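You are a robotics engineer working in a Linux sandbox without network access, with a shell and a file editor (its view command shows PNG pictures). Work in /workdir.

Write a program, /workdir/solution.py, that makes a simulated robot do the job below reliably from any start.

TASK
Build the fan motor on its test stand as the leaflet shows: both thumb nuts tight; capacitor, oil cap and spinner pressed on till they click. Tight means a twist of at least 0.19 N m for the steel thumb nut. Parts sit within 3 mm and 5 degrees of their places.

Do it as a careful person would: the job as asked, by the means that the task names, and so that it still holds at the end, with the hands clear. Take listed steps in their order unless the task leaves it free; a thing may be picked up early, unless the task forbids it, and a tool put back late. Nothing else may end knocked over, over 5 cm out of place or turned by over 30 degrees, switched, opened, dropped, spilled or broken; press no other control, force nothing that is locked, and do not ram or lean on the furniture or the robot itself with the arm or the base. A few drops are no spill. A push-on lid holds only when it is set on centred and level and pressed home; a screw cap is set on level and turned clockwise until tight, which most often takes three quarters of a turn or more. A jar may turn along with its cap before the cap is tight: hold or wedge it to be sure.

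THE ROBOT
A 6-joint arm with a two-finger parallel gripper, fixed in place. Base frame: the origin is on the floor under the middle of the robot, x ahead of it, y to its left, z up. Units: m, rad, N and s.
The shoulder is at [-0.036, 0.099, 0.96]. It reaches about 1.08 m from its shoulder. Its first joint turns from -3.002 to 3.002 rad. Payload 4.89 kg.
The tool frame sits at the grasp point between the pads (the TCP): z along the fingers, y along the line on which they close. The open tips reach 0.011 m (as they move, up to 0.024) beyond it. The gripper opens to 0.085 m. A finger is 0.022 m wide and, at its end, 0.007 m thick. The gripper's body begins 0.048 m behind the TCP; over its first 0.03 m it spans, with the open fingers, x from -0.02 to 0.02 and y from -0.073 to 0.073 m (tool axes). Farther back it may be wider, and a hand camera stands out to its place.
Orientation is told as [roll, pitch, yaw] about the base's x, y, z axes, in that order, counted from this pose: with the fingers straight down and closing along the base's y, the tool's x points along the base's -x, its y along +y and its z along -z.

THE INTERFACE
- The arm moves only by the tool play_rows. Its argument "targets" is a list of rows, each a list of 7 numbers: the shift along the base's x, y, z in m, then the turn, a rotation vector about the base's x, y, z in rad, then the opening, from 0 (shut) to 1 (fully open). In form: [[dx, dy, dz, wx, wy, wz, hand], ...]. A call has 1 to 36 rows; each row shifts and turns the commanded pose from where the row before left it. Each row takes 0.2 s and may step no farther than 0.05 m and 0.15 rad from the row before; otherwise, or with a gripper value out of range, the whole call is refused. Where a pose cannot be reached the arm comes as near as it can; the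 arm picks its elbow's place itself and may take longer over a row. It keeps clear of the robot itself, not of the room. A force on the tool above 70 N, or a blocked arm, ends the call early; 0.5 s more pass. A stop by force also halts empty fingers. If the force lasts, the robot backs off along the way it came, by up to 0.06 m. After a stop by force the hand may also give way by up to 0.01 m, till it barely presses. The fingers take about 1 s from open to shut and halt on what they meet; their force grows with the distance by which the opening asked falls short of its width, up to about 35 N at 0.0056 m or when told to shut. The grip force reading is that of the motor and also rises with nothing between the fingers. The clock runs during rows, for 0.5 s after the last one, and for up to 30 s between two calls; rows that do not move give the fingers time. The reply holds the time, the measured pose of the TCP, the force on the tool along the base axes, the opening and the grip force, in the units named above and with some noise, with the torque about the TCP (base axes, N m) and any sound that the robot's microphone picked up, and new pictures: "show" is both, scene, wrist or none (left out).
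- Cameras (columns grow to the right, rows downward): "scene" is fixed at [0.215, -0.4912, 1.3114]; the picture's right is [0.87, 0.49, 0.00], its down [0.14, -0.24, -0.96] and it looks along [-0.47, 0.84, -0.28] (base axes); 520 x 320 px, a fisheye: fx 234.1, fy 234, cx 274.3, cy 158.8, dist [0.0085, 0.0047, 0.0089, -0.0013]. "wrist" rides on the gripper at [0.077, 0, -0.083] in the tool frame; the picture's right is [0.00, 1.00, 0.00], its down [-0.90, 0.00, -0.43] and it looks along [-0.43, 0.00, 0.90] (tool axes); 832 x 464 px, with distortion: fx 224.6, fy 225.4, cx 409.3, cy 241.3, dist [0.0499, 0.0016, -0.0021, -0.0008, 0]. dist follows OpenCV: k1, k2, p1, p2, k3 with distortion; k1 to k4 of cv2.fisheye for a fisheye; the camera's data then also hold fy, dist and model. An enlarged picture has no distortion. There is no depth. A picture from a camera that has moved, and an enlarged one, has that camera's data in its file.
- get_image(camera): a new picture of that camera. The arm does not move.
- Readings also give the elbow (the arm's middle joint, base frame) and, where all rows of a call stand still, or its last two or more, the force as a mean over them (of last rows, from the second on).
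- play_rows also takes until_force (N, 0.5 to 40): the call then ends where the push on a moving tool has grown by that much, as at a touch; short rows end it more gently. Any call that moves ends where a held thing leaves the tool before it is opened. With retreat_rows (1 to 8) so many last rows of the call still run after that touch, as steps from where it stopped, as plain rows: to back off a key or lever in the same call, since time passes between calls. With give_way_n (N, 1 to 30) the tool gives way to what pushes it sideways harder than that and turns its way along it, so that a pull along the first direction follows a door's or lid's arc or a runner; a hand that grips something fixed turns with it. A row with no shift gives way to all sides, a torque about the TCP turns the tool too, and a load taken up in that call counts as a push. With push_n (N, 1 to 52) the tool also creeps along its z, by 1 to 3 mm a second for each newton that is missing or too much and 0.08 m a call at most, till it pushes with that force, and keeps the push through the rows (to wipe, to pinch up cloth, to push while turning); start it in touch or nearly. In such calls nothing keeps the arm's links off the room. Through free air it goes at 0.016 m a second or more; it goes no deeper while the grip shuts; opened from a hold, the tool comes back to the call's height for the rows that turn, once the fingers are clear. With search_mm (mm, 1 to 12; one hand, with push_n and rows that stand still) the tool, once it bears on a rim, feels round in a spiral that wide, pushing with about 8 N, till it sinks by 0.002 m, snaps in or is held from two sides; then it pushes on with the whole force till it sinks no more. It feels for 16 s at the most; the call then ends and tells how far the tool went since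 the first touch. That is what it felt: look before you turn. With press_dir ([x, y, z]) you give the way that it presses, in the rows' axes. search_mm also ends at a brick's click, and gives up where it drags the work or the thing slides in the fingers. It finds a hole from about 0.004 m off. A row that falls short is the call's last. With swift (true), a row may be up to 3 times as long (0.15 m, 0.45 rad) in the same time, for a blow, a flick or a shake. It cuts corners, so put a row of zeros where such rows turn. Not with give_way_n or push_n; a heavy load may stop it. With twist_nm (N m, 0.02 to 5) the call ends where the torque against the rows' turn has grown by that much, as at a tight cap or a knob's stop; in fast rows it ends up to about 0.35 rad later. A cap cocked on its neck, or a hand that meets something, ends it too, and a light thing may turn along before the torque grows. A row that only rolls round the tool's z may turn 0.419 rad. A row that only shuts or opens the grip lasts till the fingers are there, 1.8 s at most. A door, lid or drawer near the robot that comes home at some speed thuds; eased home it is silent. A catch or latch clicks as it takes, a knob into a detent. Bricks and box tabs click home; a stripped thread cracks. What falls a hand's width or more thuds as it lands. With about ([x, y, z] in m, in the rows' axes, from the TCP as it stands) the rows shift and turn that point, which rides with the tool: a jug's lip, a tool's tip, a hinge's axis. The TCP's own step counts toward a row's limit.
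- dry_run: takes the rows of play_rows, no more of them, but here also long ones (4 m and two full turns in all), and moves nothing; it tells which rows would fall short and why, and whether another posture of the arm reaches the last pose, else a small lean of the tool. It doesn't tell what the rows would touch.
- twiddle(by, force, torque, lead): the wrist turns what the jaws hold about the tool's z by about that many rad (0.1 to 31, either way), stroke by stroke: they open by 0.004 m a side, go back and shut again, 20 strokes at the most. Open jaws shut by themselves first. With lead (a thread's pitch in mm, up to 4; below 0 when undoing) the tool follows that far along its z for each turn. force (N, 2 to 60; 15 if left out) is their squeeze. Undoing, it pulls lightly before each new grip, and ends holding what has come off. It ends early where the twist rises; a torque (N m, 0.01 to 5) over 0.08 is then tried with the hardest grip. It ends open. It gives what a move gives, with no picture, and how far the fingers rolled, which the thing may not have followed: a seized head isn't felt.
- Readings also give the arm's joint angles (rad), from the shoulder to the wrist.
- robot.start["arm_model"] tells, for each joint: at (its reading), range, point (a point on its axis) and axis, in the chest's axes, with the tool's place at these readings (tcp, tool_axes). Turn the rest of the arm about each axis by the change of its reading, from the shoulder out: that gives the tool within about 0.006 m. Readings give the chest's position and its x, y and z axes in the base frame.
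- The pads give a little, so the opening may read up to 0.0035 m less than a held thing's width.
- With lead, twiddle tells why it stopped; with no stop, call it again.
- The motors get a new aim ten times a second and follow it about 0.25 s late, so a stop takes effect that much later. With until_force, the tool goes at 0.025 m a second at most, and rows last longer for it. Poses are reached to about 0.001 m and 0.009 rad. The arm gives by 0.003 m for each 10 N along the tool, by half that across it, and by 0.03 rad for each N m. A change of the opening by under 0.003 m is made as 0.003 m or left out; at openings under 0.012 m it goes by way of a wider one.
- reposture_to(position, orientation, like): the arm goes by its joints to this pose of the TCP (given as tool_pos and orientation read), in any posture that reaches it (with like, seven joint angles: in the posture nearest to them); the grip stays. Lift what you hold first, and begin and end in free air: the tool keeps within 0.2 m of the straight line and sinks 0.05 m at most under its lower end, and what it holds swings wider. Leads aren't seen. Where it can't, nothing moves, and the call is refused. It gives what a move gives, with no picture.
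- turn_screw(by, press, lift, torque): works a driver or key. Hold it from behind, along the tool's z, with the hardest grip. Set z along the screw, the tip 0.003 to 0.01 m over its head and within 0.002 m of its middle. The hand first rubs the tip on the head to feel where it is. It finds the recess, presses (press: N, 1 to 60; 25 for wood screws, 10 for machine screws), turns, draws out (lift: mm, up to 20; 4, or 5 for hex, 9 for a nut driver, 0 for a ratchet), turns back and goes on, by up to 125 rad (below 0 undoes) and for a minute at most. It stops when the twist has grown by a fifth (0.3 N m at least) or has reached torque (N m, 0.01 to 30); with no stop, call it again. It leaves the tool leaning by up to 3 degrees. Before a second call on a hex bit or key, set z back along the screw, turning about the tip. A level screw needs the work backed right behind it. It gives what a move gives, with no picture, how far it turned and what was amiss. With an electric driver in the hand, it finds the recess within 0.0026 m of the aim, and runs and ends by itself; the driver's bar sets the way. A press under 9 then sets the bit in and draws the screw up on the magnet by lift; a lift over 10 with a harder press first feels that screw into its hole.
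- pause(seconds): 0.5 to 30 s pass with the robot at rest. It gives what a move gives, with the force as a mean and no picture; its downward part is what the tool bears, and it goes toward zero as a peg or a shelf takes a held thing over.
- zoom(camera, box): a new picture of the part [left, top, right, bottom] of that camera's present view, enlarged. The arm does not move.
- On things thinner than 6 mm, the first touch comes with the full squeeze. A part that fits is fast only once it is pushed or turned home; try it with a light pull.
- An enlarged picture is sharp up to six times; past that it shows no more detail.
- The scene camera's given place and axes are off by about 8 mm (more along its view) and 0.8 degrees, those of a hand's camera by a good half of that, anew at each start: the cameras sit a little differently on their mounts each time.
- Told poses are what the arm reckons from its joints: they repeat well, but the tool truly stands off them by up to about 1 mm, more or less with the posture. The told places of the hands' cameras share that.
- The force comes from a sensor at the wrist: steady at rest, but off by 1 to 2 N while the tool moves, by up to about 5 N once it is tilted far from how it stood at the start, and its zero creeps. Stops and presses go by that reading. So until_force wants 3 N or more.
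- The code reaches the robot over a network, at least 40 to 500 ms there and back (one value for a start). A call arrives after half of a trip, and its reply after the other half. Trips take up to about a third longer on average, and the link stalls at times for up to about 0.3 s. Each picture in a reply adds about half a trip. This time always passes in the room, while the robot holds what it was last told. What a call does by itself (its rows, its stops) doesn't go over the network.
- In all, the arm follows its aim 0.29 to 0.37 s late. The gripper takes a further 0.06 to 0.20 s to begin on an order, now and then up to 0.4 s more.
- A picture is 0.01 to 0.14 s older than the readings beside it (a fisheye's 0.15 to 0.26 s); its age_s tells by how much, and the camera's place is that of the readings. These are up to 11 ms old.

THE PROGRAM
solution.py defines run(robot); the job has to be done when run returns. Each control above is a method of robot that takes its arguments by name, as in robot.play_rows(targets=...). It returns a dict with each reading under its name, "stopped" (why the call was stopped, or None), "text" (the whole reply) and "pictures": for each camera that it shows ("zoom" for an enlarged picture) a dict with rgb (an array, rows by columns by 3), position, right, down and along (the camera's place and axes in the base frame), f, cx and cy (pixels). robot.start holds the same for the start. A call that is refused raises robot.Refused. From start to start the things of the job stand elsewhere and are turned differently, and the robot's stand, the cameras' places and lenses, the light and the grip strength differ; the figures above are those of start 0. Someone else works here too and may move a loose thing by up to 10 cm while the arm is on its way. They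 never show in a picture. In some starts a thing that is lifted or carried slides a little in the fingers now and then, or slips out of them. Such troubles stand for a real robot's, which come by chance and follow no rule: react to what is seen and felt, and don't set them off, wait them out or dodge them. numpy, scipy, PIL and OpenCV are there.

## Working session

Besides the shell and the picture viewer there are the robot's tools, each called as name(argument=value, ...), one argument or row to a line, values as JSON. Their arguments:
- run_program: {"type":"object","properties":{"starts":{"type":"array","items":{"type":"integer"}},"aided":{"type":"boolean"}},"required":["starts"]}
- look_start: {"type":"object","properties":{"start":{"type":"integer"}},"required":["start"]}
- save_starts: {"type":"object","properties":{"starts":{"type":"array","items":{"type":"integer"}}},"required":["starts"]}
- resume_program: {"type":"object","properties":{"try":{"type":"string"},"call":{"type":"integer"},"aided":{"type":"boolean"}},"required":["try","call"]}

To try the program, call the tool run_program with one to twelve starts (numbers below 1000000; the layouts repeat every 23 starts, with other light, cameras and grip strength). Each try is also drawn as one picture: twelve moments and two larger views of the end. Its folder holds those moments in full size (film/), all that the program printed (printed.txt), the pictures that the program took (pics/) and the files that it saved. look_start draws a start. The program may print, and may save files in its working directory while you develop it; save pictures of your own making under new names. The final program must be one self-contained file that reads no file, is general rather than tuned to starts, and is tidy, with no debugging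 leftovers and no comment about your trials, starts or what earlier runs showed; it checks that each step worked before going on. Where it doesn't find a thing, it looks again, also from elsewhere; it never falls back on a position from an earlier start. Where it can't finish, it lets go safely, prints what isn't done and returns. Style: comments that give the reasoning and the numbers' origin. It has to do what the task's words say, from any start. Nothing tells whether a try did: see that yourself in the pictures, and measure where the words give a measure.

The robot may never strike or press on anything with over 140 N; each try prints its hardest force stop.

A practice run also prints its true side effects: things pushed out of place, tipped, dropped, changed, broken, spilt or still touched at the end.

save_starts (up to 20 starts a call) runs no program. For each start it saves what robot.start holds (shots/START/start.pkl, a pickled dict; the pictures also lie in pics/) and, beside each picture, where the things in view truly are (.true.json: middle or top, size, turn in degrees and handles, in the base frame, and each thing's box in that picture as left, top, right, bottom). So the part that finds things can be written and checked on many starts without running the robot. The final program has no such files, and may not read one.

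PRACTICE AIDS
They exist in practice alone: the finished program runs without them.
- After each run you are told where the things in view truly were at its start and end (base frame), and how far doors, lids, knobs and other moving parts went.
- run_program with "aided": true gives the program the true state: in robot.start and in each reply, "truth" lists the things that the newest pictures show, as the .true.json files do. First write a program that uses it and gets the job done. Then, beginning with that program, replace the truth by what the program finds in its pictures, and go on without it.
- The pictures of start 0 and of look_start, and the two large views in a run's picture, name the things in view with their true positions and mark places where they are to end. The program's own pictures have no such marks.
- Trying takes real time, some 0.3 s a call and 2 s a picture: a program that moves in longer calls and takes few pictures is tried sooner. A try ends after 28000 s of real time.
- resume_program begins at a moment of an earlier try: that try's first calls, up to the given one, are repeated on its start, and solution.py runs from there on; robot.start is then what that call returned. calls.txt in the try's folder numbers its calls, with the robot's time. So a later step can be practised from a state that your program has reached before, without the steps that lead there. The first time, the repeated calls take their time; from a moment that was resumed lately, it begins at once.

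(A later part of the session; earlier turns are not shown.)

```bash
cd /workdir && cat dev/t79.py; echo ------; cat dev/t68.py; echo ------; cat dev/t60.py; echo -----; cat dev/t78.py; echo ----; cat dev/wrap.py; echo ----; cat dev/mkresume.py; echo; cat tr.sh
```

```text
"""offline survey of an untraced run -> pickle"""
exec(open('/workdir/dev/t60.py').read())
import pickle
np.set_printoptions(precision=3,suppress=True,linewidth=160)
d=sys.argv[1]; fs=load(d); k=int(sys.argv[2]) if len(sys.argv)>2 else 1
views=[view_of(f) for f in fs[k:k+24]]
cast=rough_cast([v.rgb for v in views])
me,bench=calibrate(views,[Paint(v.rgb,cast)['bench'] for v in views],.76)
stand=Search(views,bench,cast).slab(STAND); cast=cast_by_stand(views,stand.pose); print(cast,bench)
s=Search(views,bench,cast,[stand]); s.complete([(b,1) for b in BOARDS]); s.complete(KIT)
for t in s.known: print(t.kind.name,'%.2f'%t.support,t.centre)
start=pickle.load(open('/workdir/runs/040_start1017/log.pkl','rb'))[0]
class R: pass
r=R(); r.start=start; g=Ground(Arm(r).kin,s,stand.centre)
pickle.dump(dict(me=me,bench=bench,cast=cast,things=[(t.kind.name,t.pose,t.support) for t in s.known],ground=(g.level,g.grid.__dict__,g.bare,g.top)),open(f'/workdir/dev/survey_{d}.pkl','wb'))
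for kind in (SPINNER,FELT): print(kind.name,np.array(s.seeds(kind)[:6]))
tiles=[]
for v in best_views(views,np.array([.823,.217,.779]),.03,4):
    p=s.paint[v]; m=np.dstack([p['white'],p['pine'],p['grey']])*255
    tiles.append(np.hstack([v.rgb[...,::-1],m]))
cv2.imwrite('/tmp/m.png',cv2.resize(np.vstack(tiles),None,fx=.7,fy=.7,interpolation=cv2.INTER_AREA))
------
exec(open('/workdir/dev/t60.py').read())
import pickle,time
data=pickle.load(open('/workdir/dev/casts.pkl','rb'))
def tint(v,d):
    return View(dict(rgb=np.uint8(np.clip(v.rgb*np.exp([d[0]/2+d[2],-d[0]/2+d[2],-d[0]/2-d[1]+d[2]]).astype(np.float32),0,255)),f=v.f,cx=v.centre[0],cy=v.centre[1]),v.told,np.eye(4))
for a in sys.argv[1:]:
    n=int(a); D=data[n]; base=[view_of(f) for f in D['files'][D['k']:]]; ref=None
    for d in ([0,0,0],[.2,.1,0],[-.2,-.15,0],[.2,-.15,0]) if n!=1017 else ([0,0,0],):
        views=[tint(v,d) for v in base]; cast=rough_cast([v.rgb for v in views])
        me,bench=calibrate(views,[Paint(v.rgb,cast)['bench'] for v in views],.76)
        st=Search(views,bench,cast).slab(STAND); cast=cast_by_stand(views,st.pose)
        s=Search(views,bench,cast,[st]); s.complete([(b,1) for b in BOARDS]); s.complete(KIT)
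        g=Ground(Kinematics(pickle.load(open(f'/workdir/shots/{n%23}/start.pkl','rb'))),s,st.centre)
        ref=ref or (s.known,g)
        lost=[t.kind.name for t in ref[0] if not any(o.kind is t.kind and np.linalg.norm(o.centre-t.centre)<4*MM for o in s.known)]
        print(n,np.round(cast,2),len(s.known),'lost',lost,' '.join('%s%d'%(t.kind.name.split()[-1][:3],100*t.support) for t in s.known if t.support<t.kind.clear),'tall %.3f less %.3f more %.3f bare %.3f'%((g.top>bench+.01).mean(),(ref[1].top-g.top>.02).mean(),(g.top-ref[1].top>.02).mean(),g.bare.mean()),flush=True)
        if n==1017: print([(t.kind.name,np.round(at(t.pose,t.kind.shape.middle),3).tolist()) for t in s.known])
------
"""survey from the pictures of an untraced run"""
import sys,glob,json
import numpy as np
for f in sorted(glob.glob('/workdir/src/*.py')): exec(compile(open(f).read(),f,'exec'))
def load(d):
    out=[]
    for f in sorted(glob.glob(f'/workdir/runs/{d}/pics/*_zoom.png'),key=lambda f:int(f.split('/')[-1].split('_')[0])):
        out.append(f)
    return out
def view_of(f):
    j=json.load(open(f[:-4]+'.json')); j['rgb']=cv2.imread(f)[...,::-1].copy()
    return View(j,told_pose(j),np.eye(4))
-----
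import glob,cv2,numpy as np,sys
d,a,b=sys.argv[1],int(sys.argv[2]),int(sys.argv[3]); W=int(sys.argv[4]) if len(sys.argv)>4 else 156
fs=sorted(glob.glob(f'/workdir/runs/{d}/pics/*_zoom.png'),key=lambda f:int(f.split('/')[-1].split('_')[0]))
fs=[f for f in fs if a<=int(f.split('/')[-1].split('_')[0])<=b]; t=[]; n=1872//W
for f in fs:
    im=cv2.imread(f); h,w=im.shape[:2]; im=cv2.resize(im[:,w//2-int(h*.6):w//2+int(h*.6)],(W,W*5//6),interpolation=cv2.INTER_AREA)
    im=np.uint8(255*(im/255.)**.7); cv2.putText(im,f.split('/')[-1].split('_')[0],(2,12),0,.45,(0,255,255),1); t.append(im)
t+=[0*t[0]]*(-len(t)%n); print(len(fs))
cv2.imwrite('/tmp/m.png',np.vstack([np.hstack(t[i:i+n]) for i in range(0,len(t),n)]))
----


# ---- dev tracing
import pickle as _pk, time as _tm, traceback as _tb, os as _os, resource as _rs
np.set_printoptions(precision=2, suppress=True, linewidth=220)
_LOG=[]; _T=open('trace.txt','w'); _B=[]; _N0=[0]; _TRUTH=[None]
_NAMES={'test stand':'test stand','capacitor':'capacitor','rubber mount':'mount','red bracket':'red rear','bearing':'sleeve bearing','felt ring':'felt ring','stator':'wound stator','rotor':'cage rotor','spacer':'spacer','silver bracket':'silver front','thumb nut':'thumb nut','oil cap':'oil cap','fan blade':'fan blade','spinner':'spinner'}
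def _say(*a): print(*a,file=_T,flush=True)
def _n(): return len(_LOG)+_N0[0]
class _Rec:
    def __init__(s,r): s._r=r; s.start=r.start; s.Refused=r.Refused
    def __getattr__(s,name):
        def call(**kw):
            r=getattr(s._r,name)(**kw); c=dict(r)
            if c.get('pictures'): c['pictures']={k:{a:b for a,b in p.items() if a!='rgb'} for k,p in c['pictures'].items()}
            _LOG.append((name,kw,c)); o={k[:5]:round(v,2) for k,v in kw.items() if k not in('targets','box','camera','press_dir')}
            if name=='zoom': _TRUTH[0]=r.get('truth')
            else:
                ex=[l[:60] for l in r['text'].split('\n') if l.startswith(('heard','the tool went'))]
                if o.get('until') in (3.5,12,30,40) or 'push_' in o or 'twist' in o or r['stopped'] or ex:
                    b=_B[0]; b.arm.reading,keep=r,b.arm.reading; P=b.arm.tool; b.arm.reading=keep
                    if b.work.stand: P=inv(b.work.stand.pose)@P@(b.carrier.held if b.carrier.held is not None else shift(z=.0244))
                    _say('    #%d t%.0f'%(_n(),r['clock']),*['%s=%g'%kv for kv in o.items()],P[:3,3]/MM,'F',np.array(r['force']),'Tz%.2f w%.1f'%(r['wrist_torque'][2],r['width']/MM),*ex,(r['stopped'] or '')[:70])
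            return r
        return call
def _pz(T,S=None):
    if S is not None: T=inv(S)@T
    return '%s tilt%.1f yaw%.1f'%(T[:3,3]/MM,angle(T[:3,2],UP)/DEG,np.arctan2(T[1,0],T[0,0])/DEG)
def _tr(kind,T):
    c=[t for t in _TRUTH[0] or [] if _NAMES[kind.name] in t['name']]
    if not c: return ''
    m=at(T,kind.shape.middle); t=min(c,key=lambda t:np.linalg.norm(t['centre']-m))
    return '| true d%s tilt %s (est %.0f)'%(np.round((t['centre']-m)/MM,1),t.get('tilt'),angle(T[:3,2],UP)/DEG)
def _hook(cls,name,after):
    f=getattr(cls,name)
    def g(s,*a,**k):
        t=_tm.process_time(); pre=getattr(s,'held',None); pre=None if pre is None else pre.copy(); n=len(_FE)
        try: r=f(s,*a,**k)
        except Exception as e: _say('  #%d %s raised %r'%(_n(),name,e)); raise
        _say('  #%d %s %s cpu%.0f'%(_n(),name,after(s,a,r,pre,_FE[n:]),_tm.process_time()-t)); return r
    setattr(cls,name,g)
_FE=[]; _fe=fit_edges; _ST=[]; _st=stillness
def fit_edges(*a,**k):
    r=_fe(*a,**k); _FE.append(r[1]); return r
def stillness(*a):
    r=_st(*a); _ST.append(r); return r
_hook(Workplace,'survey',lambda s,a,r,p,f:'bench %.4f cast %s\n'%(s.bench,s.cast)+'\n'.join('     %s s%.2f %s'%(t.kind.name,t.support,_pz(t.pose)) for t in s.things))
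_hook(Workplace,'confirm',lambda s,a,r,p,f:'%s %s s%.2f %s %s'%(a[0].kind.name,r,a[0].support,_pz(a[0].pose),_tr(a[0].kind,a[0].pose)))
_hook(Workplace,'seek',lambda s,a,r,p,f:a[0].name)
_hook(Workplace,'challenge',lambda s,a,r,p,f:'%s replaced=%s s%.2f'%(r.kind.name,r is not a[0],r.support))
_hook(Workplace,'fit_stand',lambda s,a,r,p,f:'v%d s%.2f %s'%(len(a[0]),r[1],_pz(r[0],s.stand.pose)))
_hook(Workplace,'fit_rotor',lambda s,a,r,p,f:'tip %s s%.2f %s'%(at(inv(s.stand.pose)@r.pose,.12*UP)/MM,r.support,_tr(ROTOR,r.pose)))
_hook(Carrier,'take',lambda s,a,r,p,f:'c%.1f w%.1f/%.1f ff%.0f phi%.0f pick%.0f place%.0f goal %s last look s%.2f'%(a[1].cost,a[1].grip.width/MM,s.arm.width/MM,s.arm.reading['finger_force'],angle(s.held[:3,2],-UP)/DEG,angle(a[1].pick[:3,2],-UP)/DEG,angle(a[1].place[:3,2],-UP)/DEG,_pz(a[1].goal,s.work.stand.pose),f[0]))
_hook(Carrier,'see_hold',lambda s,a,r,p,f:'%s still%s s%s moved %s %s %s'%(r,'%.2f'%_ST.pop() if _ST else '-','%.2f/%.2f'%(f[0],max(f)) if f else '-',(at(s.held,s.thing.kind.shape.middle)-at(p,s.thing.kind.shape.middle))/MM,rotvec(s.held[:3,:3]@p[:3,:3].T)/DEG,_tr(s.thing.kind,s.part)))
_HOLDS=[]; _sh=Carrier.see_hold
def _sh2(s):
    pre=s.held.copy(); first=s.sight is None; r=_sh(s)
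    _HOLDS.append(dict(call=_n(),first=first,pre=pre,post=s.held.copy(),grip=GRIPS.index(s.move.grip),start=s.move.start,ok=r)); _pk.dump(_HOLDS,open('holds.pkl','wb')); return r
Carrier.see_hold=_sh2
_hook(Carrier,'set_down',lambda s,a,r,p,f:_pz(s.thing.pose))
_hook(Builder,'seat',lambda s,a,r,p,f:'%s %s s%.2f %s %s'%(a[0].kind.name,None if r is None else '%.1f'%(r/MM),a[0].support,_pz(a[0].pose,s.work.stand.pose),_tr(a[0].kind,a[0].pose)))
_hook(Builder,'stroke',lambda s,a,r,p,f:'%d deg, lean %.0f'%(7.5*len(r)-7.5,angle(r[0][:3,2],-UP)/DEG))
_hook(Builder,'insert',lambda s,a,r,p,f:'')
_LD=[]; _ld=Arm.load
def _ld2(s,p): r=_ld(s,p); _LD.append(r); return r
Arm.load=_ld2
def _tw():
    t=' '.join('%d'%round(100*(a-b)[1,2]) for a,b in zip(_LD[::2],_LD[1::2])); _LD.clear(); return t
_hook(Builder,'screw',lambda s,a,r,p,f:'%s twists %s'%(r,_tw()))
_hook(Builder,'press',lambda s,a,r,p,f:'')
_hook(Builder,'fit',lambda s,a,r,p,f:'DONE %s t%.0f mem%d'%(a[0].kind.name,s.arm.reading['clock'],_rs.getrusage(0).ru_maxrss/1e3))
_KINDS={k.name:k for k in (STAND,*BOARDS,*(k for k,_ in KIT))}
_fit=Builder.fit
def _f(s,step):
    w=s.work; k=STEPS.index(step); _say('STEP %d %s at call %d'%(k,step.kind.name,_n()))
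    if k==0 or not _os.path.exists('ground.pkl'):
        g=w.ground; _pk.dump((g.level,g.grid.__dict__,g.bare,g.top),open('ground.pkl','wb'))
    _pk.dump(dict(call=_n(),step=k,opening=s.arm.opening,things=[(t.kind.name,t.pose,t.support,t.fitted) for t in w.things],
        work={a:getattr(w,a) for a in('biases','mount_error','bench','cast')},lens=dict(w.lens,rgb=w.lens['rgb'].shape)),open('state%d.pkl'%k,'wb'))
    return _fit(s,step)
Builder.fit=_f
_init=Builder.__init__
def _i(s,r): _init(s,r); _B.append(s)
Builder.__init__=_i
def _restore(robot,d,k):
    st=_pk.load(open(f'{d}/state{k}.pkl','rb')); robot.start=dict(robot.start,pictures={'wrist':dict(st['lens'],rgb=np.zeros(st['lens']['rgb'],np.uint8))})
    b=Builder(robot); w=b.work; w.__dict__.update(st['work']); b.arm.opening=st['opening']; _N0[0]=st['call']
    for nm,T,su,fi in st['things']: t=Thing(_KINDS[nm],T,su); t.fitted=fi; w.things.append(t)
    w.stand=w.things[0]; g=w.ground=Ground.__new__(Ground); g.grid=Grid.__new__(Grid)
    g.level,g.grid.__dict__,g.bare,g.top=_pk.load(open(f'{d}/ground.pkl','rb'))
    return b
_run=run
def run(robot):
    try:
        if robot.start['clock']>1:
            d,k,*last=min((l.split() for l in open('/workdir/dev/resume.txt')),key=lambda l:np.linalg.norm(np.float64(l[3:])-robot.start['tool_pos']))[:3]; b=_restore(_Rec(robot),'/workdir/runs/'+d,int(k))
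            try:
                for step in STEPS[int(k):int(last[0])+1 if last else None]: b.fit(step)
            except (Trouble,Mishap) as e: print('stopped',e)
            b.withdraw()
        else: _run(_Rec(robot))
    except Exception: _say(_tb.format_exc()); raise
    finally: _pk.dump((dict(robot.start),_LOG),open('log.pkl','wb'))
----
"""usage: mkresume.py RUN:K:LAST ... -> dev/resume.txt, prints the calls"""
import pickle,sys
with open('/workdir/dev/resume.txt','w') as f:
  for a in sys.argv[1:]:
    d,k,last=a.split(':'); s,l=pickle.load(open(f'/workdir/runs/{d}/log.pkl','rb')); c=pickle.load(open(f'/workdir/runs/{d}/state{k}.pkl','rb'))['call']
    p=[e[2]['tool_pos'] for e in l[:c] if 'tool_pos' in e[2]][-1]; print(d,k,last,*p,file=f); print(d,c)

#!/bin/bash
# usage: tr.sh rundir [fromstep [tostep]]  (compact trace)
python3 - "$@" <<'PY'
import sys,re
L=open('/workdir/runs/%s/trace.txt'%sys.argv[1]).read().split('\n')
a=int(sys.argv[2]) if len(sys.argv)>2 else -1; b=int(sys.argv[3]) if len(sys.argv)>3 else 99
step=-1; out=[]
for l in L:
    if l.startswith('STEP'): step=int(l.split()[1])
    if not a<=step<=b or re.match(r'     [a-z]',l): continue
    l=re.sub(r' +',' ',l); l=re.sub(r'stopped in row (\d+): the force on the tool changed.*',r'T\1',l); l=re.sub(r'stopped in row (\d+): the torque grew.*',r'TWIST\1',l)
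    l=re.sub(r' cpu\d$','',l).replace('[ ','[').replace(' ]',']').replace('until=','u').replace('| true d','|').replace('see_hold True','hold')
    if 'u3.5' in l and not re.search(r'T\d+$',l) or re.search(r'insert *$',l): continue
    if 'fit_stand' in l and float(l.split()[3][1:])>.5 and max(abs(float(v)) for v in l.split('[')[1].split(']')[0].split())<.7: continue
    if 'hold still0' in l and 's- ' in l and ('tilt' not in l or abs(float(l.split('tilt ')[1].split()[0])-float(l.split('est ')[1][:-1].split(')')[0]))<2.5): continue
    k='P' if 'push_' in l else 'W' if 'twist=' in l and 'TWIST' not in l else None
    if k and len(out)>1 and out[-1][0]==k and out[-2][0]==k: out[-1]=(k,l,out[-1][2]+1)
    else: out.append((k,l,2))
for k,l,n in out: print(l[:170]+(' (x%d)'%n if n>2 else ''))
PY
```

```bash
cd /workdir && cat src/60_room.py
```

```text
# --------------------------------------------------------- room for the hand

class Hand:
    """The hand in the tool frame, with its fingers anywhere between two openings (mm).

    Sizes of fingers and palm are those of the robot's description; links, camera and the
    housings behind them were measured in pictures of the hand.
    """

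    def __init__(self, narrow, wide):
        def pair(depth, inner, outer, low, high):
            outline = octagon(depth, outer - inner)
            return [(outline + (0, side * (inner + outer) / 2), low, high) for side in (-1, 1)]

        front, back = tip_reach(np.array([narrow, wide]) * MM) / MM
        inner, outer = narrow / 2, wide / 2
        self.fingers = Shape(blocks=pair(22, inner, outer + 7.5, back - 9, front)
                             + pair(22, inner, outer + 14, back - 38, back - 9))
        self.body = Shape([(0, 0, 38, -200, -92)], pair(40, inner + 2, outer + 33, -48, back - 38) + [
            (octagon(40, 132 + wide / 4), -92, -48), (octagon(25, 28) + (-42.5, 0), -119, -83),
            (octagon(64, 28) + (68, 0), -115, -83)])
        corners = [[*corner, front * MM] for block in self.fingers.blocks[:2] for corner in block[0]]
        # Lots of points, each with the step in Terrain.MARGINS that it starts at. The few
        # corners of the tips come first, since they rule out most poses.
        self.lots = [(np.array(corners), 0), (self.fingers.cover(4 * MM), 0), (self.body.cover(10 * MM), 2)]


hand_of = lru_cache(maxsize=None)(Hand)
ANY_HAND = Hand(0, FULL_OPENING / MM)


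class Ground:
    """The bench without the kit: its height with what stands on it, and where it is bare."""

    def __init__(self, kin, search, middle):
        self.level, views = search.bench, search.views
        self.grid = grid = Grid(middle - 0.62, middle + 0.62, 1.5 * MM)

        def agreed(mask_of, least_width):
            masks = [np.uint8(mask_of(view, search.paint[view])) for view in views]
            cells = np.uint8(search.share(masks, self.level, grid) > 0.5)
            cells = cv2.morphologyEx(cells, cv2.MORPH_CLOSE, disc(4))
            return cv2.morphologyEx(cells, cv2.MORPH_OPEN, disc(least_width / 2 / grid.cell))

        # The leaflet and the old fan's housing are brighter in all colours than wood is in red.
        gains = np.exp([0, search.cast[0], search.cast.sum()], dtype=np.float32)    # undo the cast
        bright = np.median([np.median(view.rgb[..., 0]) for view in views]) / gains
        tall = agreed(lambda v, paint: search.backdrop[v] & ~paint["teal"] & (v.rgb > bright).all(2), 0.012)
        boxes = agreed(lambda v, paint: search.backdrop[v] & paint["red"], 0.03)
        self.bare = agreed(lambda v, paint: paint["wood"], 0.02)
        # Seen from the robot, tall things hide all behind their foot. Behind it they are taken
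        # to rise like the leaflet, which leans back by 20 degrees and is 0.26 m high.
        polar = dict(center=tuple(grid.cells(kin.base)), maxRadius=1000)
        tall, bare = (cv2.warpPolar(mask, (1000, 3600), flags=cv2.WARP_FILL_OUTLIERS, **polar)
                      for mask in (tall, self.bare))
        behind = np.maximum.accumulate(tall & (np.cumsum(bare, 1, np.int16) > 60), 1)
        # The leaflet's dark drawings leave gaps of up to 6 degrees.
        behind = np.cumsum(cv2.morphologyEx(behind, cv2.MORPH_CLOSE, np.ones((61, 1))), 1, np.int16)
        behind = cv2.warpPolar(behind, grid.shape[::-1], flags=cv2.WARP_INVERSE_MAP | cv2.WARP_FILL_OUTLIERS, **polar)
        rise = np.minimum(behind * grid.cell / np.tan(20 * DEG), 0.28)
        self.top = np.float32(self.level + np.maximum(rise, 0.06 * boxes))


class Terrain:
    """The height of everything on the bench, cell by cell. All counts as solid down to the
    bench, so from a pose that has room the way straight up is free as well."""

    MARGINS = np.array([1.5, 3, 4.5, 7.5, 10.5, 15]) * MM    # sideways
    HEADROOM = np.array([0.4, 1.5, 2, 2.5, 4, 6]) * MM       # and upward, with each of them
    JOINT = 0.058                                            # radius of the wrist's housings

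    def __init__(self, kin, ground, things):
        self.kin, self.ground, self.grid, self.top = kin, ground, ground.grid, ground.top.copy()
        for thing in things:
            skin = thing.skin
            np.maximum.at(self.top.ravel(), self.index(skin), skin[:, 2])
        self.top = cv2.morphologyEx(self.top, cv2.MORPH_CLOSE, np.ones((3, 3)))
        self.limits = [(cv2.dilate(self.top, disc(round(margin / self.grid.cell))) + headroom).ravel()
                       for margin, headroom in zip(self.MARGINS, np.float32(self.HEADROOM))]
        span = 2 * int(self.JOINT / self.grid.cell) + 1
        self.joint_limit = cv2.dilate(self.top, np.ones((span, span))).ravel() + self.JOINT

    def index(self, points):
        rows, columns = self.grid.shape
        u, v = (np.clip((points[..., k] - self.grid.origin[k]) / self.grid.cell + 0.5, 0, size - 1)
                .astype(int) for k, size in enumerate((columns, rows)))
        return v * columns + u

    def room(self, poses, lots):
        """For each tool pose, how many of four growing margins hand and arm keep."""
        centre, wrist, beside, elbow = self.kin.solve(poses)[2]
        joints = np.stack([centre, wrist, (wrist + beside) / 2]
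                          + [beside + k * (elbow - beside) for k in (0, 0.2, 0.4)], 1)
        room = 4 * (joints[..., 2] > self.joint_limit[self.index(joints)]).all(1)
        # This is the planner's inner loop: single precision, and straight into cell numbers.
        rows, columns = self.grid.shape
        to_cells = np.diag([1 / self.grid.cell] * 2 + [1, 1]) @ shift(*(self.grid.cell / 2 - self.grid.origin))
        placing = np.float32(np.swapaxes(to_cells @ poses, 0, 1)[:3])
        for points, first in lots:
            alive, points = np.flatnonzero(room), np.float32(np.c_[points, np.ones(len(points))].T)
            for chunk in np.array_split(alive, len(alive) * points.shape[1] // 50000 + 1):
                u, v, z = placing[:, chunk] @ points
                cells = np.int32(v.clip(0, rows - 1)) * columns + np.int32(u.clip(0, columns - 1))
                for level in (3, 2, 1, 0):
                    hit = (z <= self.limits[first + level].take(cells)).any(1)
                    chunk, z, cells = chunk[hit], z[hit], cells[hit]
                    room[chunk] = np.minimum(room[chunk], level)
        return room

    def rate(self, poses, lots, rise, budget=np.inf):
        """The cost of tool poses: infinite where they collide, where the arm cannot also reach so
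        far above them, or beyond a budget. One unit is a slight drawback, five a grave one."""
        flat = poses.reshape(-1, 4, 4)
        budget = np.broadcast_to(budget, poses.shape[:-2]).ravel()
        lean = angle(flat[:, :3, 2], -UP)
        cost = np.where(lean < 72 * DEG, 1.5 * (lean / (45 * DEG)) ** 3, np.inf)
        fit = np.flatnonzero(cost < budget)
        raised = shift(z=rise) @ flat[fit]
        joints, left, _ = self.kin.solve(raised)
        cost[fit] += np.where(self.kin.reaches(flat[fit]) & self.kin.reaches(raised),
                              0.2 * abs(joints[:, 5]) + 2 * np.maximum(1 - left / 0.025, 0), np.inf)
        fit = cost < budget
        cost[fit] += np.array([np.inf, 4, 1.5, 0.5, 0])[self.room(flat[fit], lots)]
        return np.where(fit, cost, np.inf).reshape(poses.shape[:-2])

    def free_spots(self, radius, count=4):
        """Bare places in easy reach where a part may be put down, with their costs."""
        flat = self.ground.bare & (self.top < self.ground.level + 3 * MM)
        free = cv2.distanceTransform(flat, cv2.DIST_L2, 5)[::6, ::6].ravel() * self.grid.cell
        spots = self.grid.points(np.argwhere(np.ones_like(flat[::6, ::6]))[:, ::-1] * 6, self.ground.level)
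        reach = np.linalg.norm((spots - self.kin.base)[:, :2], axis=1)
        cost = np.where(free > radius + 0.02, 25 * np.maximum(0.11 - free, 0) + 8 * abs(reach - 0.72), np.inf)
        chosen = []
        while len(chosen) < count and cost.min() < 4:
            chosen.append((spots[cost.argmin()], cost.min()))
            cost[np.linalg.norm(spots - chosen[-1][0], axis=1) < 0.08] = np.inf
        return chosen


# -------------------------------------------------------------------- grasps

GAP = 3.5    # mm between an open pad and the part


class Grip:
    """A way to pinch a part, in mm: across its y between two heights, where it is so wide and
    flat for such a length; or, endwise, across its z on faces of that width.

    x: how far off the part's axis that is. give: how far a soft part is squashed.
    cost: as in Terrain.rate.
    """

    def __init__(self, kind, width, low, high, length=0, x=0, give=0, endwise=False, cost=0):
        self.kind, self.length, self.endwise, self.cost = kind, length, endwise, cost
        self.face = 0.7 * np.array([width, width]) if endwise else np.array([length, high - low])
        self.frame = pose(turn([np.pi / 2 * endwise, 0, 0]), np.array([x, 0, (low + high) / 2]) * MM)
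        width = high - low if endwise else width
        self.span = (width - give, width + 2 * GAP)
        self.width, self.opening = width * MM, (width + 2 * GAP) * MM
        # Only when told to shut do the fingers press with their whole force.
        self.shut = (width - give) * MM if give else 0.0

    @property
    def hand(self):
        return hand_of(*self.span)

    def squash(self, opening):
        """How the part is deformed between the pads, which sink into a soft one by 0.5 mm."""
        narrowed = min((opening + 0.5 * MM) / self.width, 1) if self.shut else 1
        return self.frame @ np.diag([1, narrowed, 1, 1]) @ inv(self.frame)

    @cached_property
    def grasps(self):
        """Tool poses in the part's frame and their costs, best first."""
        pitches = np.array([0, 6, 12, 18, 25, 32, 40, 48, 55, 62, 68, 75, 90, 105, 120, 135, 150, 165])
        pitches = np.r_[pitches, -pitches[1:], 180] if self.kind.folds or not self.endwise else [0, 180]
        pitch, aside, depth = (v.ravel() for v in np.meshgrid(
            np.multiply(pitches, DEG), np.arange(-12, 13, 3.0), np.arange(-15, 22, 1.0)))
        axes = turn(np.outer(np.pi - pitch, [0, 1, 0]))
        tips = aside[:, None] * axes[..., 0] + depth[:, None] * axes[..., 2]
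        # Where the face meets the pad, which is 22 wide and 37 long.
        across, up = (9j, 13j) if self.face[0] else (1j, 41j)
        face = np.mgrid[-0.5:0.5:across, 0:1, -0.5:0.5:up].reshape(3, -1).T * np.insert(self.face, 1, 0)
        x, z = (axes[..., k] @ face.T - reach[:, None] for k, reach in ((0, aside), (2, depth)))
        met = (abs(x) < 11) & (z < 0) & (z > -37)
        overlap = np.where(met, face[:, 2], -99).max(1) - np.where(met, face[:, 2], 99).min(1)
        off = abs(np.sum(x * met, 1)) / np.maximum(met.sum(1), 1)
        cost = (self.cost + 0.4 * (min(self.face[1], 13) - np.minimum(overlap, 13))
                + np.interp(off, [0, 7.5, 10], [0, 0.9, 4]) + 0.8 * abs(pitch) * (not self.endwise)
                + 0.03 * (abs(aside) + abs(depth - self.face[1] / 2)))
        if self.shut:
            # Pads that barely overlap a soft part may ride up over its edge.
            cost += 7 * np.maximum(5.2 - overlap, 0)
        good = (overlap >= 3.2) & (off < 10) & (z.max(1) > -self.face[1] - 6) & (z.min(1) < -3)
        grasps, turns = pose(axes[good], tips[good] * MM) @ shift(z=-tip_reach(self.width)), np.eye(4)[None]
        if self.endwise:
            # The hand may come round the other way,
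            turns = pose(turn([[0, 0, 0], [np.pi, 0, 0]]))
        elif self.kind.folds and not self.length:
            # and from any side to a round hub, but to a post only from its free sides.
            turns = spin(np.array([90, 270] if self.frame[0, 3] else range(0, 360 // self.kind.folds, 45)) * DEG)
        grasps = (self.frame @ turns[:, None] @ grasps).reshape(-1, 4, 4)
        # What hangs behind the fingers cannot be seen by the hand camera.
        hidden = np.maximum(-at(inv(grasps), self.kind.shape.middle)[:, 0] - 8 * MM, 0)
        cost = np.tile(cost[good], len(turns)) + 80 * hidden
        order = np.argsort(cost)
        return grasps[order], cost[order]

    def fits(self, grasp):
        """Whether the hand meets the part with the pads' faces only."""
        hand, skin = hand_of(self.width / MM + 1, self.span[1]), apply(inv(grasp), self.kind.shape.sparse)
        return not (hand.fingers.contains(skin, 0.3 * MM).any() or hand.body.contains(skin, 2 * MM).any())


NUT_GRIP = Grip(NUT, 25, 8, 19)
GRIPS = (
    Grip(CAPACITOR, 26, 1, 39), Grip(CAPACITOR, 26, 0, 40, endwise=True),
    Grip(MOUNT, 18, 0, 14, give=4.5), Grip(MOUNT, 18, 0, 14, give=4, endwise=True),
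    Grip(REAR, 36, 0, 6, length=88), Grip(REAR, 24, 6, 12, cost=2), Grip(REAR, 24, 0, 12, endwise=True, cost=3),
    Grip(REAR, 14, 6, 24, x=STUDS[1], cost=5),
    Grip(BEARING, 15.6, 0, 14), Grip(BEARING, 15.6, 0, 14, endwise=True),
    Grip(FELT, 28, 0, 7, give=4),
    Grip(STATOR, 58, 7, 25, length=56), Grip(STATOR, 55, 0.5, 31.5, endwise=True, cost=3),
    Grip(ROTOR, 5.4, 81, 120), Grip(ROTOR, 7.6, 43, 81), Grip(ROTOR, 37.2, 19, 43),
    Grip(SPACER, 14.2, 0, 11), Grip(SPACER, 14.2, 0, 11, endwise=True),
    Grip(FRONT, 36, 15, 21, length=88), Grip(FRONT, 24, 21, 27, cost=2),
    Grip(FRONT, 24, 15, 27, endwise=True, cost=3), Grip(FRONT, 14, 0, 15, x=STUDS[1], cost=5),
    NUT_GRIP, Grip(NUT, 14, 0, 19, endwise=True),
    Grip(CAP, 34.3, 0, 17), Grip(FAN, 30, 0, 28), Grip(SPINNER, 22, 0, 11.5))

Move = namedtuple("Move", "cost price grip start pick goal place")


def likenesses(kind, flips=False):
    """The moves that leave a part looking the same."""
    turns = spin(np.linspace(0, 2 * np.pi, kind.folds or 24, endpoint=False))
    if flips and kind.reversible:
        return np.vstack([turns, turns @ pose(turn([np.pi, 0, 0]), kind.shape.height * UP)])
    return turns


def way_out(tool):
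    """The steepest way up that runs along the pads, so that open fingers leave a part untouched."""
    closing = tool[..., :3, 1]
    return unit(UP - closing * closing[..., 2:])


def best_move(terrain, thing, goals, rise, shunned=()):
    """The best way to take a thing to one of some (poses, cost) goals in one grasp, or None.

    The arm must reach so far above the goal, too. Picks like the shunned ones are avoided.
    """
    def rate(poses, grip, rise, budget):
        slant = abs(poses[..., 2, 1])
        cost = terrain.rate(poses, grip.hand.lots, rise, budget - 6 * slant) + 6 * slant
        askew = np.isfinite(cost) & (slant > 0.1)
        backed = pose(p=0.02 * way_out(poses[askew])) @ poses[askew]
        cost[askew] += np.where(terrain.room(backed, grip.hand.lots) > 0, 0, np.inf)
        return cost

    starts = thing.pose @ likenesses(thing.kind, flips=True)
    ends = np.vstack([poses for poses, _ in goals])
    prices = np.concatenate([[price] * len(poses) for poses, price in goals])[:, None]
    best = None
    for grip in (grip for grip in GRIPS if grip.kind is thing.kind):
        # One of the first grasps mostly does, so they are tried in growing lots.
        for grasps, cost in zip(*(np.split(v, 4 * np.arange(3, int(len(v) ** 0.5 / 2)) ** 2) for v in grip.grasps)):
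            # Gains of less than a fifth of a unit are not worth the search.
            budget = (best.cost - 0.2 if best else np.inf) - cost
            if budget[0] < prices.min():
                break
            picks = starts[:, None] @ grasps
            taking = rate(picks, grip, 0.035, budget - prices.min())
            for tried in shunned:
                taking += 3 * (np.linalg.norm(picks[..., :3, :3] - tried[:3, :3], axis=(2, 3)) < 0.6)
            usable = np.flatnonzero(np.isfinite(taking).any(0))
            usable = usable[[grip.fits(grasp) for grasp in grasps[usable]]]
            giving = prices + rate(ends[:, None] @ grasps[usable], grip, rise,
                                   budget[usable] - taking[:, usable].min(0) - prices)
            total = cost[usable] + taking[:, usable].min(0) + giving.min(0)
            if total.min(initial=np.inf) < (best.cost if best else np.inf):
                n = total.argmin()
                i, j, k = taking[:, usable[n]].argmin(), giving[:, n].argmin(), usable[n]
                best = Move(total[n], prices[j, 0], grip, starts[i], picks[i, k], ends[j], ends[j] @ grasps[k])
    return best


def stopovers(terrain, thing):
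    """Poses in which a part may be put down to be taken anew, with their costs."""
    kind, goals = thing.kind, []
    yaws = spin(np.arange(0, 360, 15) * DEG)
    tilts = [] if kind is ROTOR else [(0, 0, 0)]
    if kind.folds:
        # A plate that has tumbled is let go with an edge on the bench, and tips onto its foot.
        # From upside down it may have to rest on its side first, or the red one on edge and posts.
        tilts += [(roll, pitch, price) for roll, pitch, price in (
            (18, 0, 1.5), (45, 0, 3), (0, 25, 3), (0, 50, 5), (95, 0, 9), *[(145, 0, 10)] * (kind is REAR))
            if (roll + pitch + 30) * DEG < thing.tilt]
    elif kind.shape.height < 21 * MM:
        # A squat part topples beyond some 45 degrees, so from 25 it settles on its foot.
        tilts.append((0, 25, 1.5))
    for spot, cost in terrain.free_spots(kind.shape.radius):
        attitudes = [(yaws @ pose(turn(np.array([roll, pitch, 0]) * side * DEG)), price)
                     for roll, pitch, price in tilts for side in (1, -1)[:1 + (price > 0)]]
        for aside in () if thing.relaid or kind.folds and thing.tilt > 160 * DEG else (-45, 0, 45):
            # Failing that it may lie with its top toward the robot, where a leaning hand comes from.
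            facing = terrain.kin.azimuth(spot) + np.pi + aside * DEG
            lying = (spin(facing - np.arctan2(*thing.pose[1::-1, 2])) @ thing.pose if kind.folds
                     else pose(frame(heading(facing), UP)))
            attitudes.append((lying @ likenesses(kind), (16 if kind.folds else 6) + abs(aside) / 45))
        if np.linalg.norm((thing.centre - spot)[:2]) > 0.1:
            # As a last resort it is only brought out into the open, as it lies.
            attitudes.append((yaws @ thing.pose, 30))
        for poses, price in attitudes:
            foot = at(poses, kind.shape.middle)
            foot[:, 2] = apply(poses[0], kind.shape.sparse)[:, 2].min()
            goals.append((pose(p=spot - foot) @ poses, cost + price))
    return goals


def plan(terrain, thing, goals, rise, shunned=()):
    """The next move toward some goals, and whether it gets there; else it is a stopover."""
    direct = best_move(terrain, thing, goals, rise, shunned)
    # A part whose tilt cannot be seen well is first stood on the bench, which sets it upright.
    sure = thing.kind.vague < 5 * DEG or angle(thing.pose[:3, 2], UP) < 1 * DEG
    if direct and direct.cost < 9 and sure:
        return direct, True
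    stop = best_move(terrain, thing, stopovers(terrain, thing), 0.03, shunned)
    if stop and direct and sure:
        onward = best_move(terrain, Thing(thing.kind, stop.goal), goals, rise)
        if not onward or stop.cost - stop.price + onward.cost > direct.cost:
            stop = None
    return (stop, False) if stop else (direct, True)
```

```bash
cd /workdir && ls runs/045_start1046 runs/045_start1046/pics | head -30; grep -n "" runs/045_start1046/calls.txt | sed -n '1,5p'; wc -l runs/045_start1046/calls.txt; python3 dev/t78.py 045_start1046 700 1101 234
```

```text
runs/045_start1046:
calls.txt
film
film.png
pics
printed.txt
solution.py

runs/045_start1046/pics:
000_scene.json
000_scene.png
000_wrist.json
000_wrist.png
002_zoom.json
002_zoom.png
005_zoom.json
005_zoom.png
007_zoom.json
007_zoom.png
010_zoom.json
010_zoom.png
012_zoom.json
012_zoom.png
015_zoom.json
015_zoom.png
017_zoom.json
017_zoom.png
019_zoom.json
019_zoom.png
022_zoom.json
1:1 1.6 s play_rows
2:2 1.9 s zoom
3:3 5.1 s play_rows
4:4 5.4 s zoom
5:5 7.9 s play_rows
1187 runs/045_start1046/calls.txt
69
```

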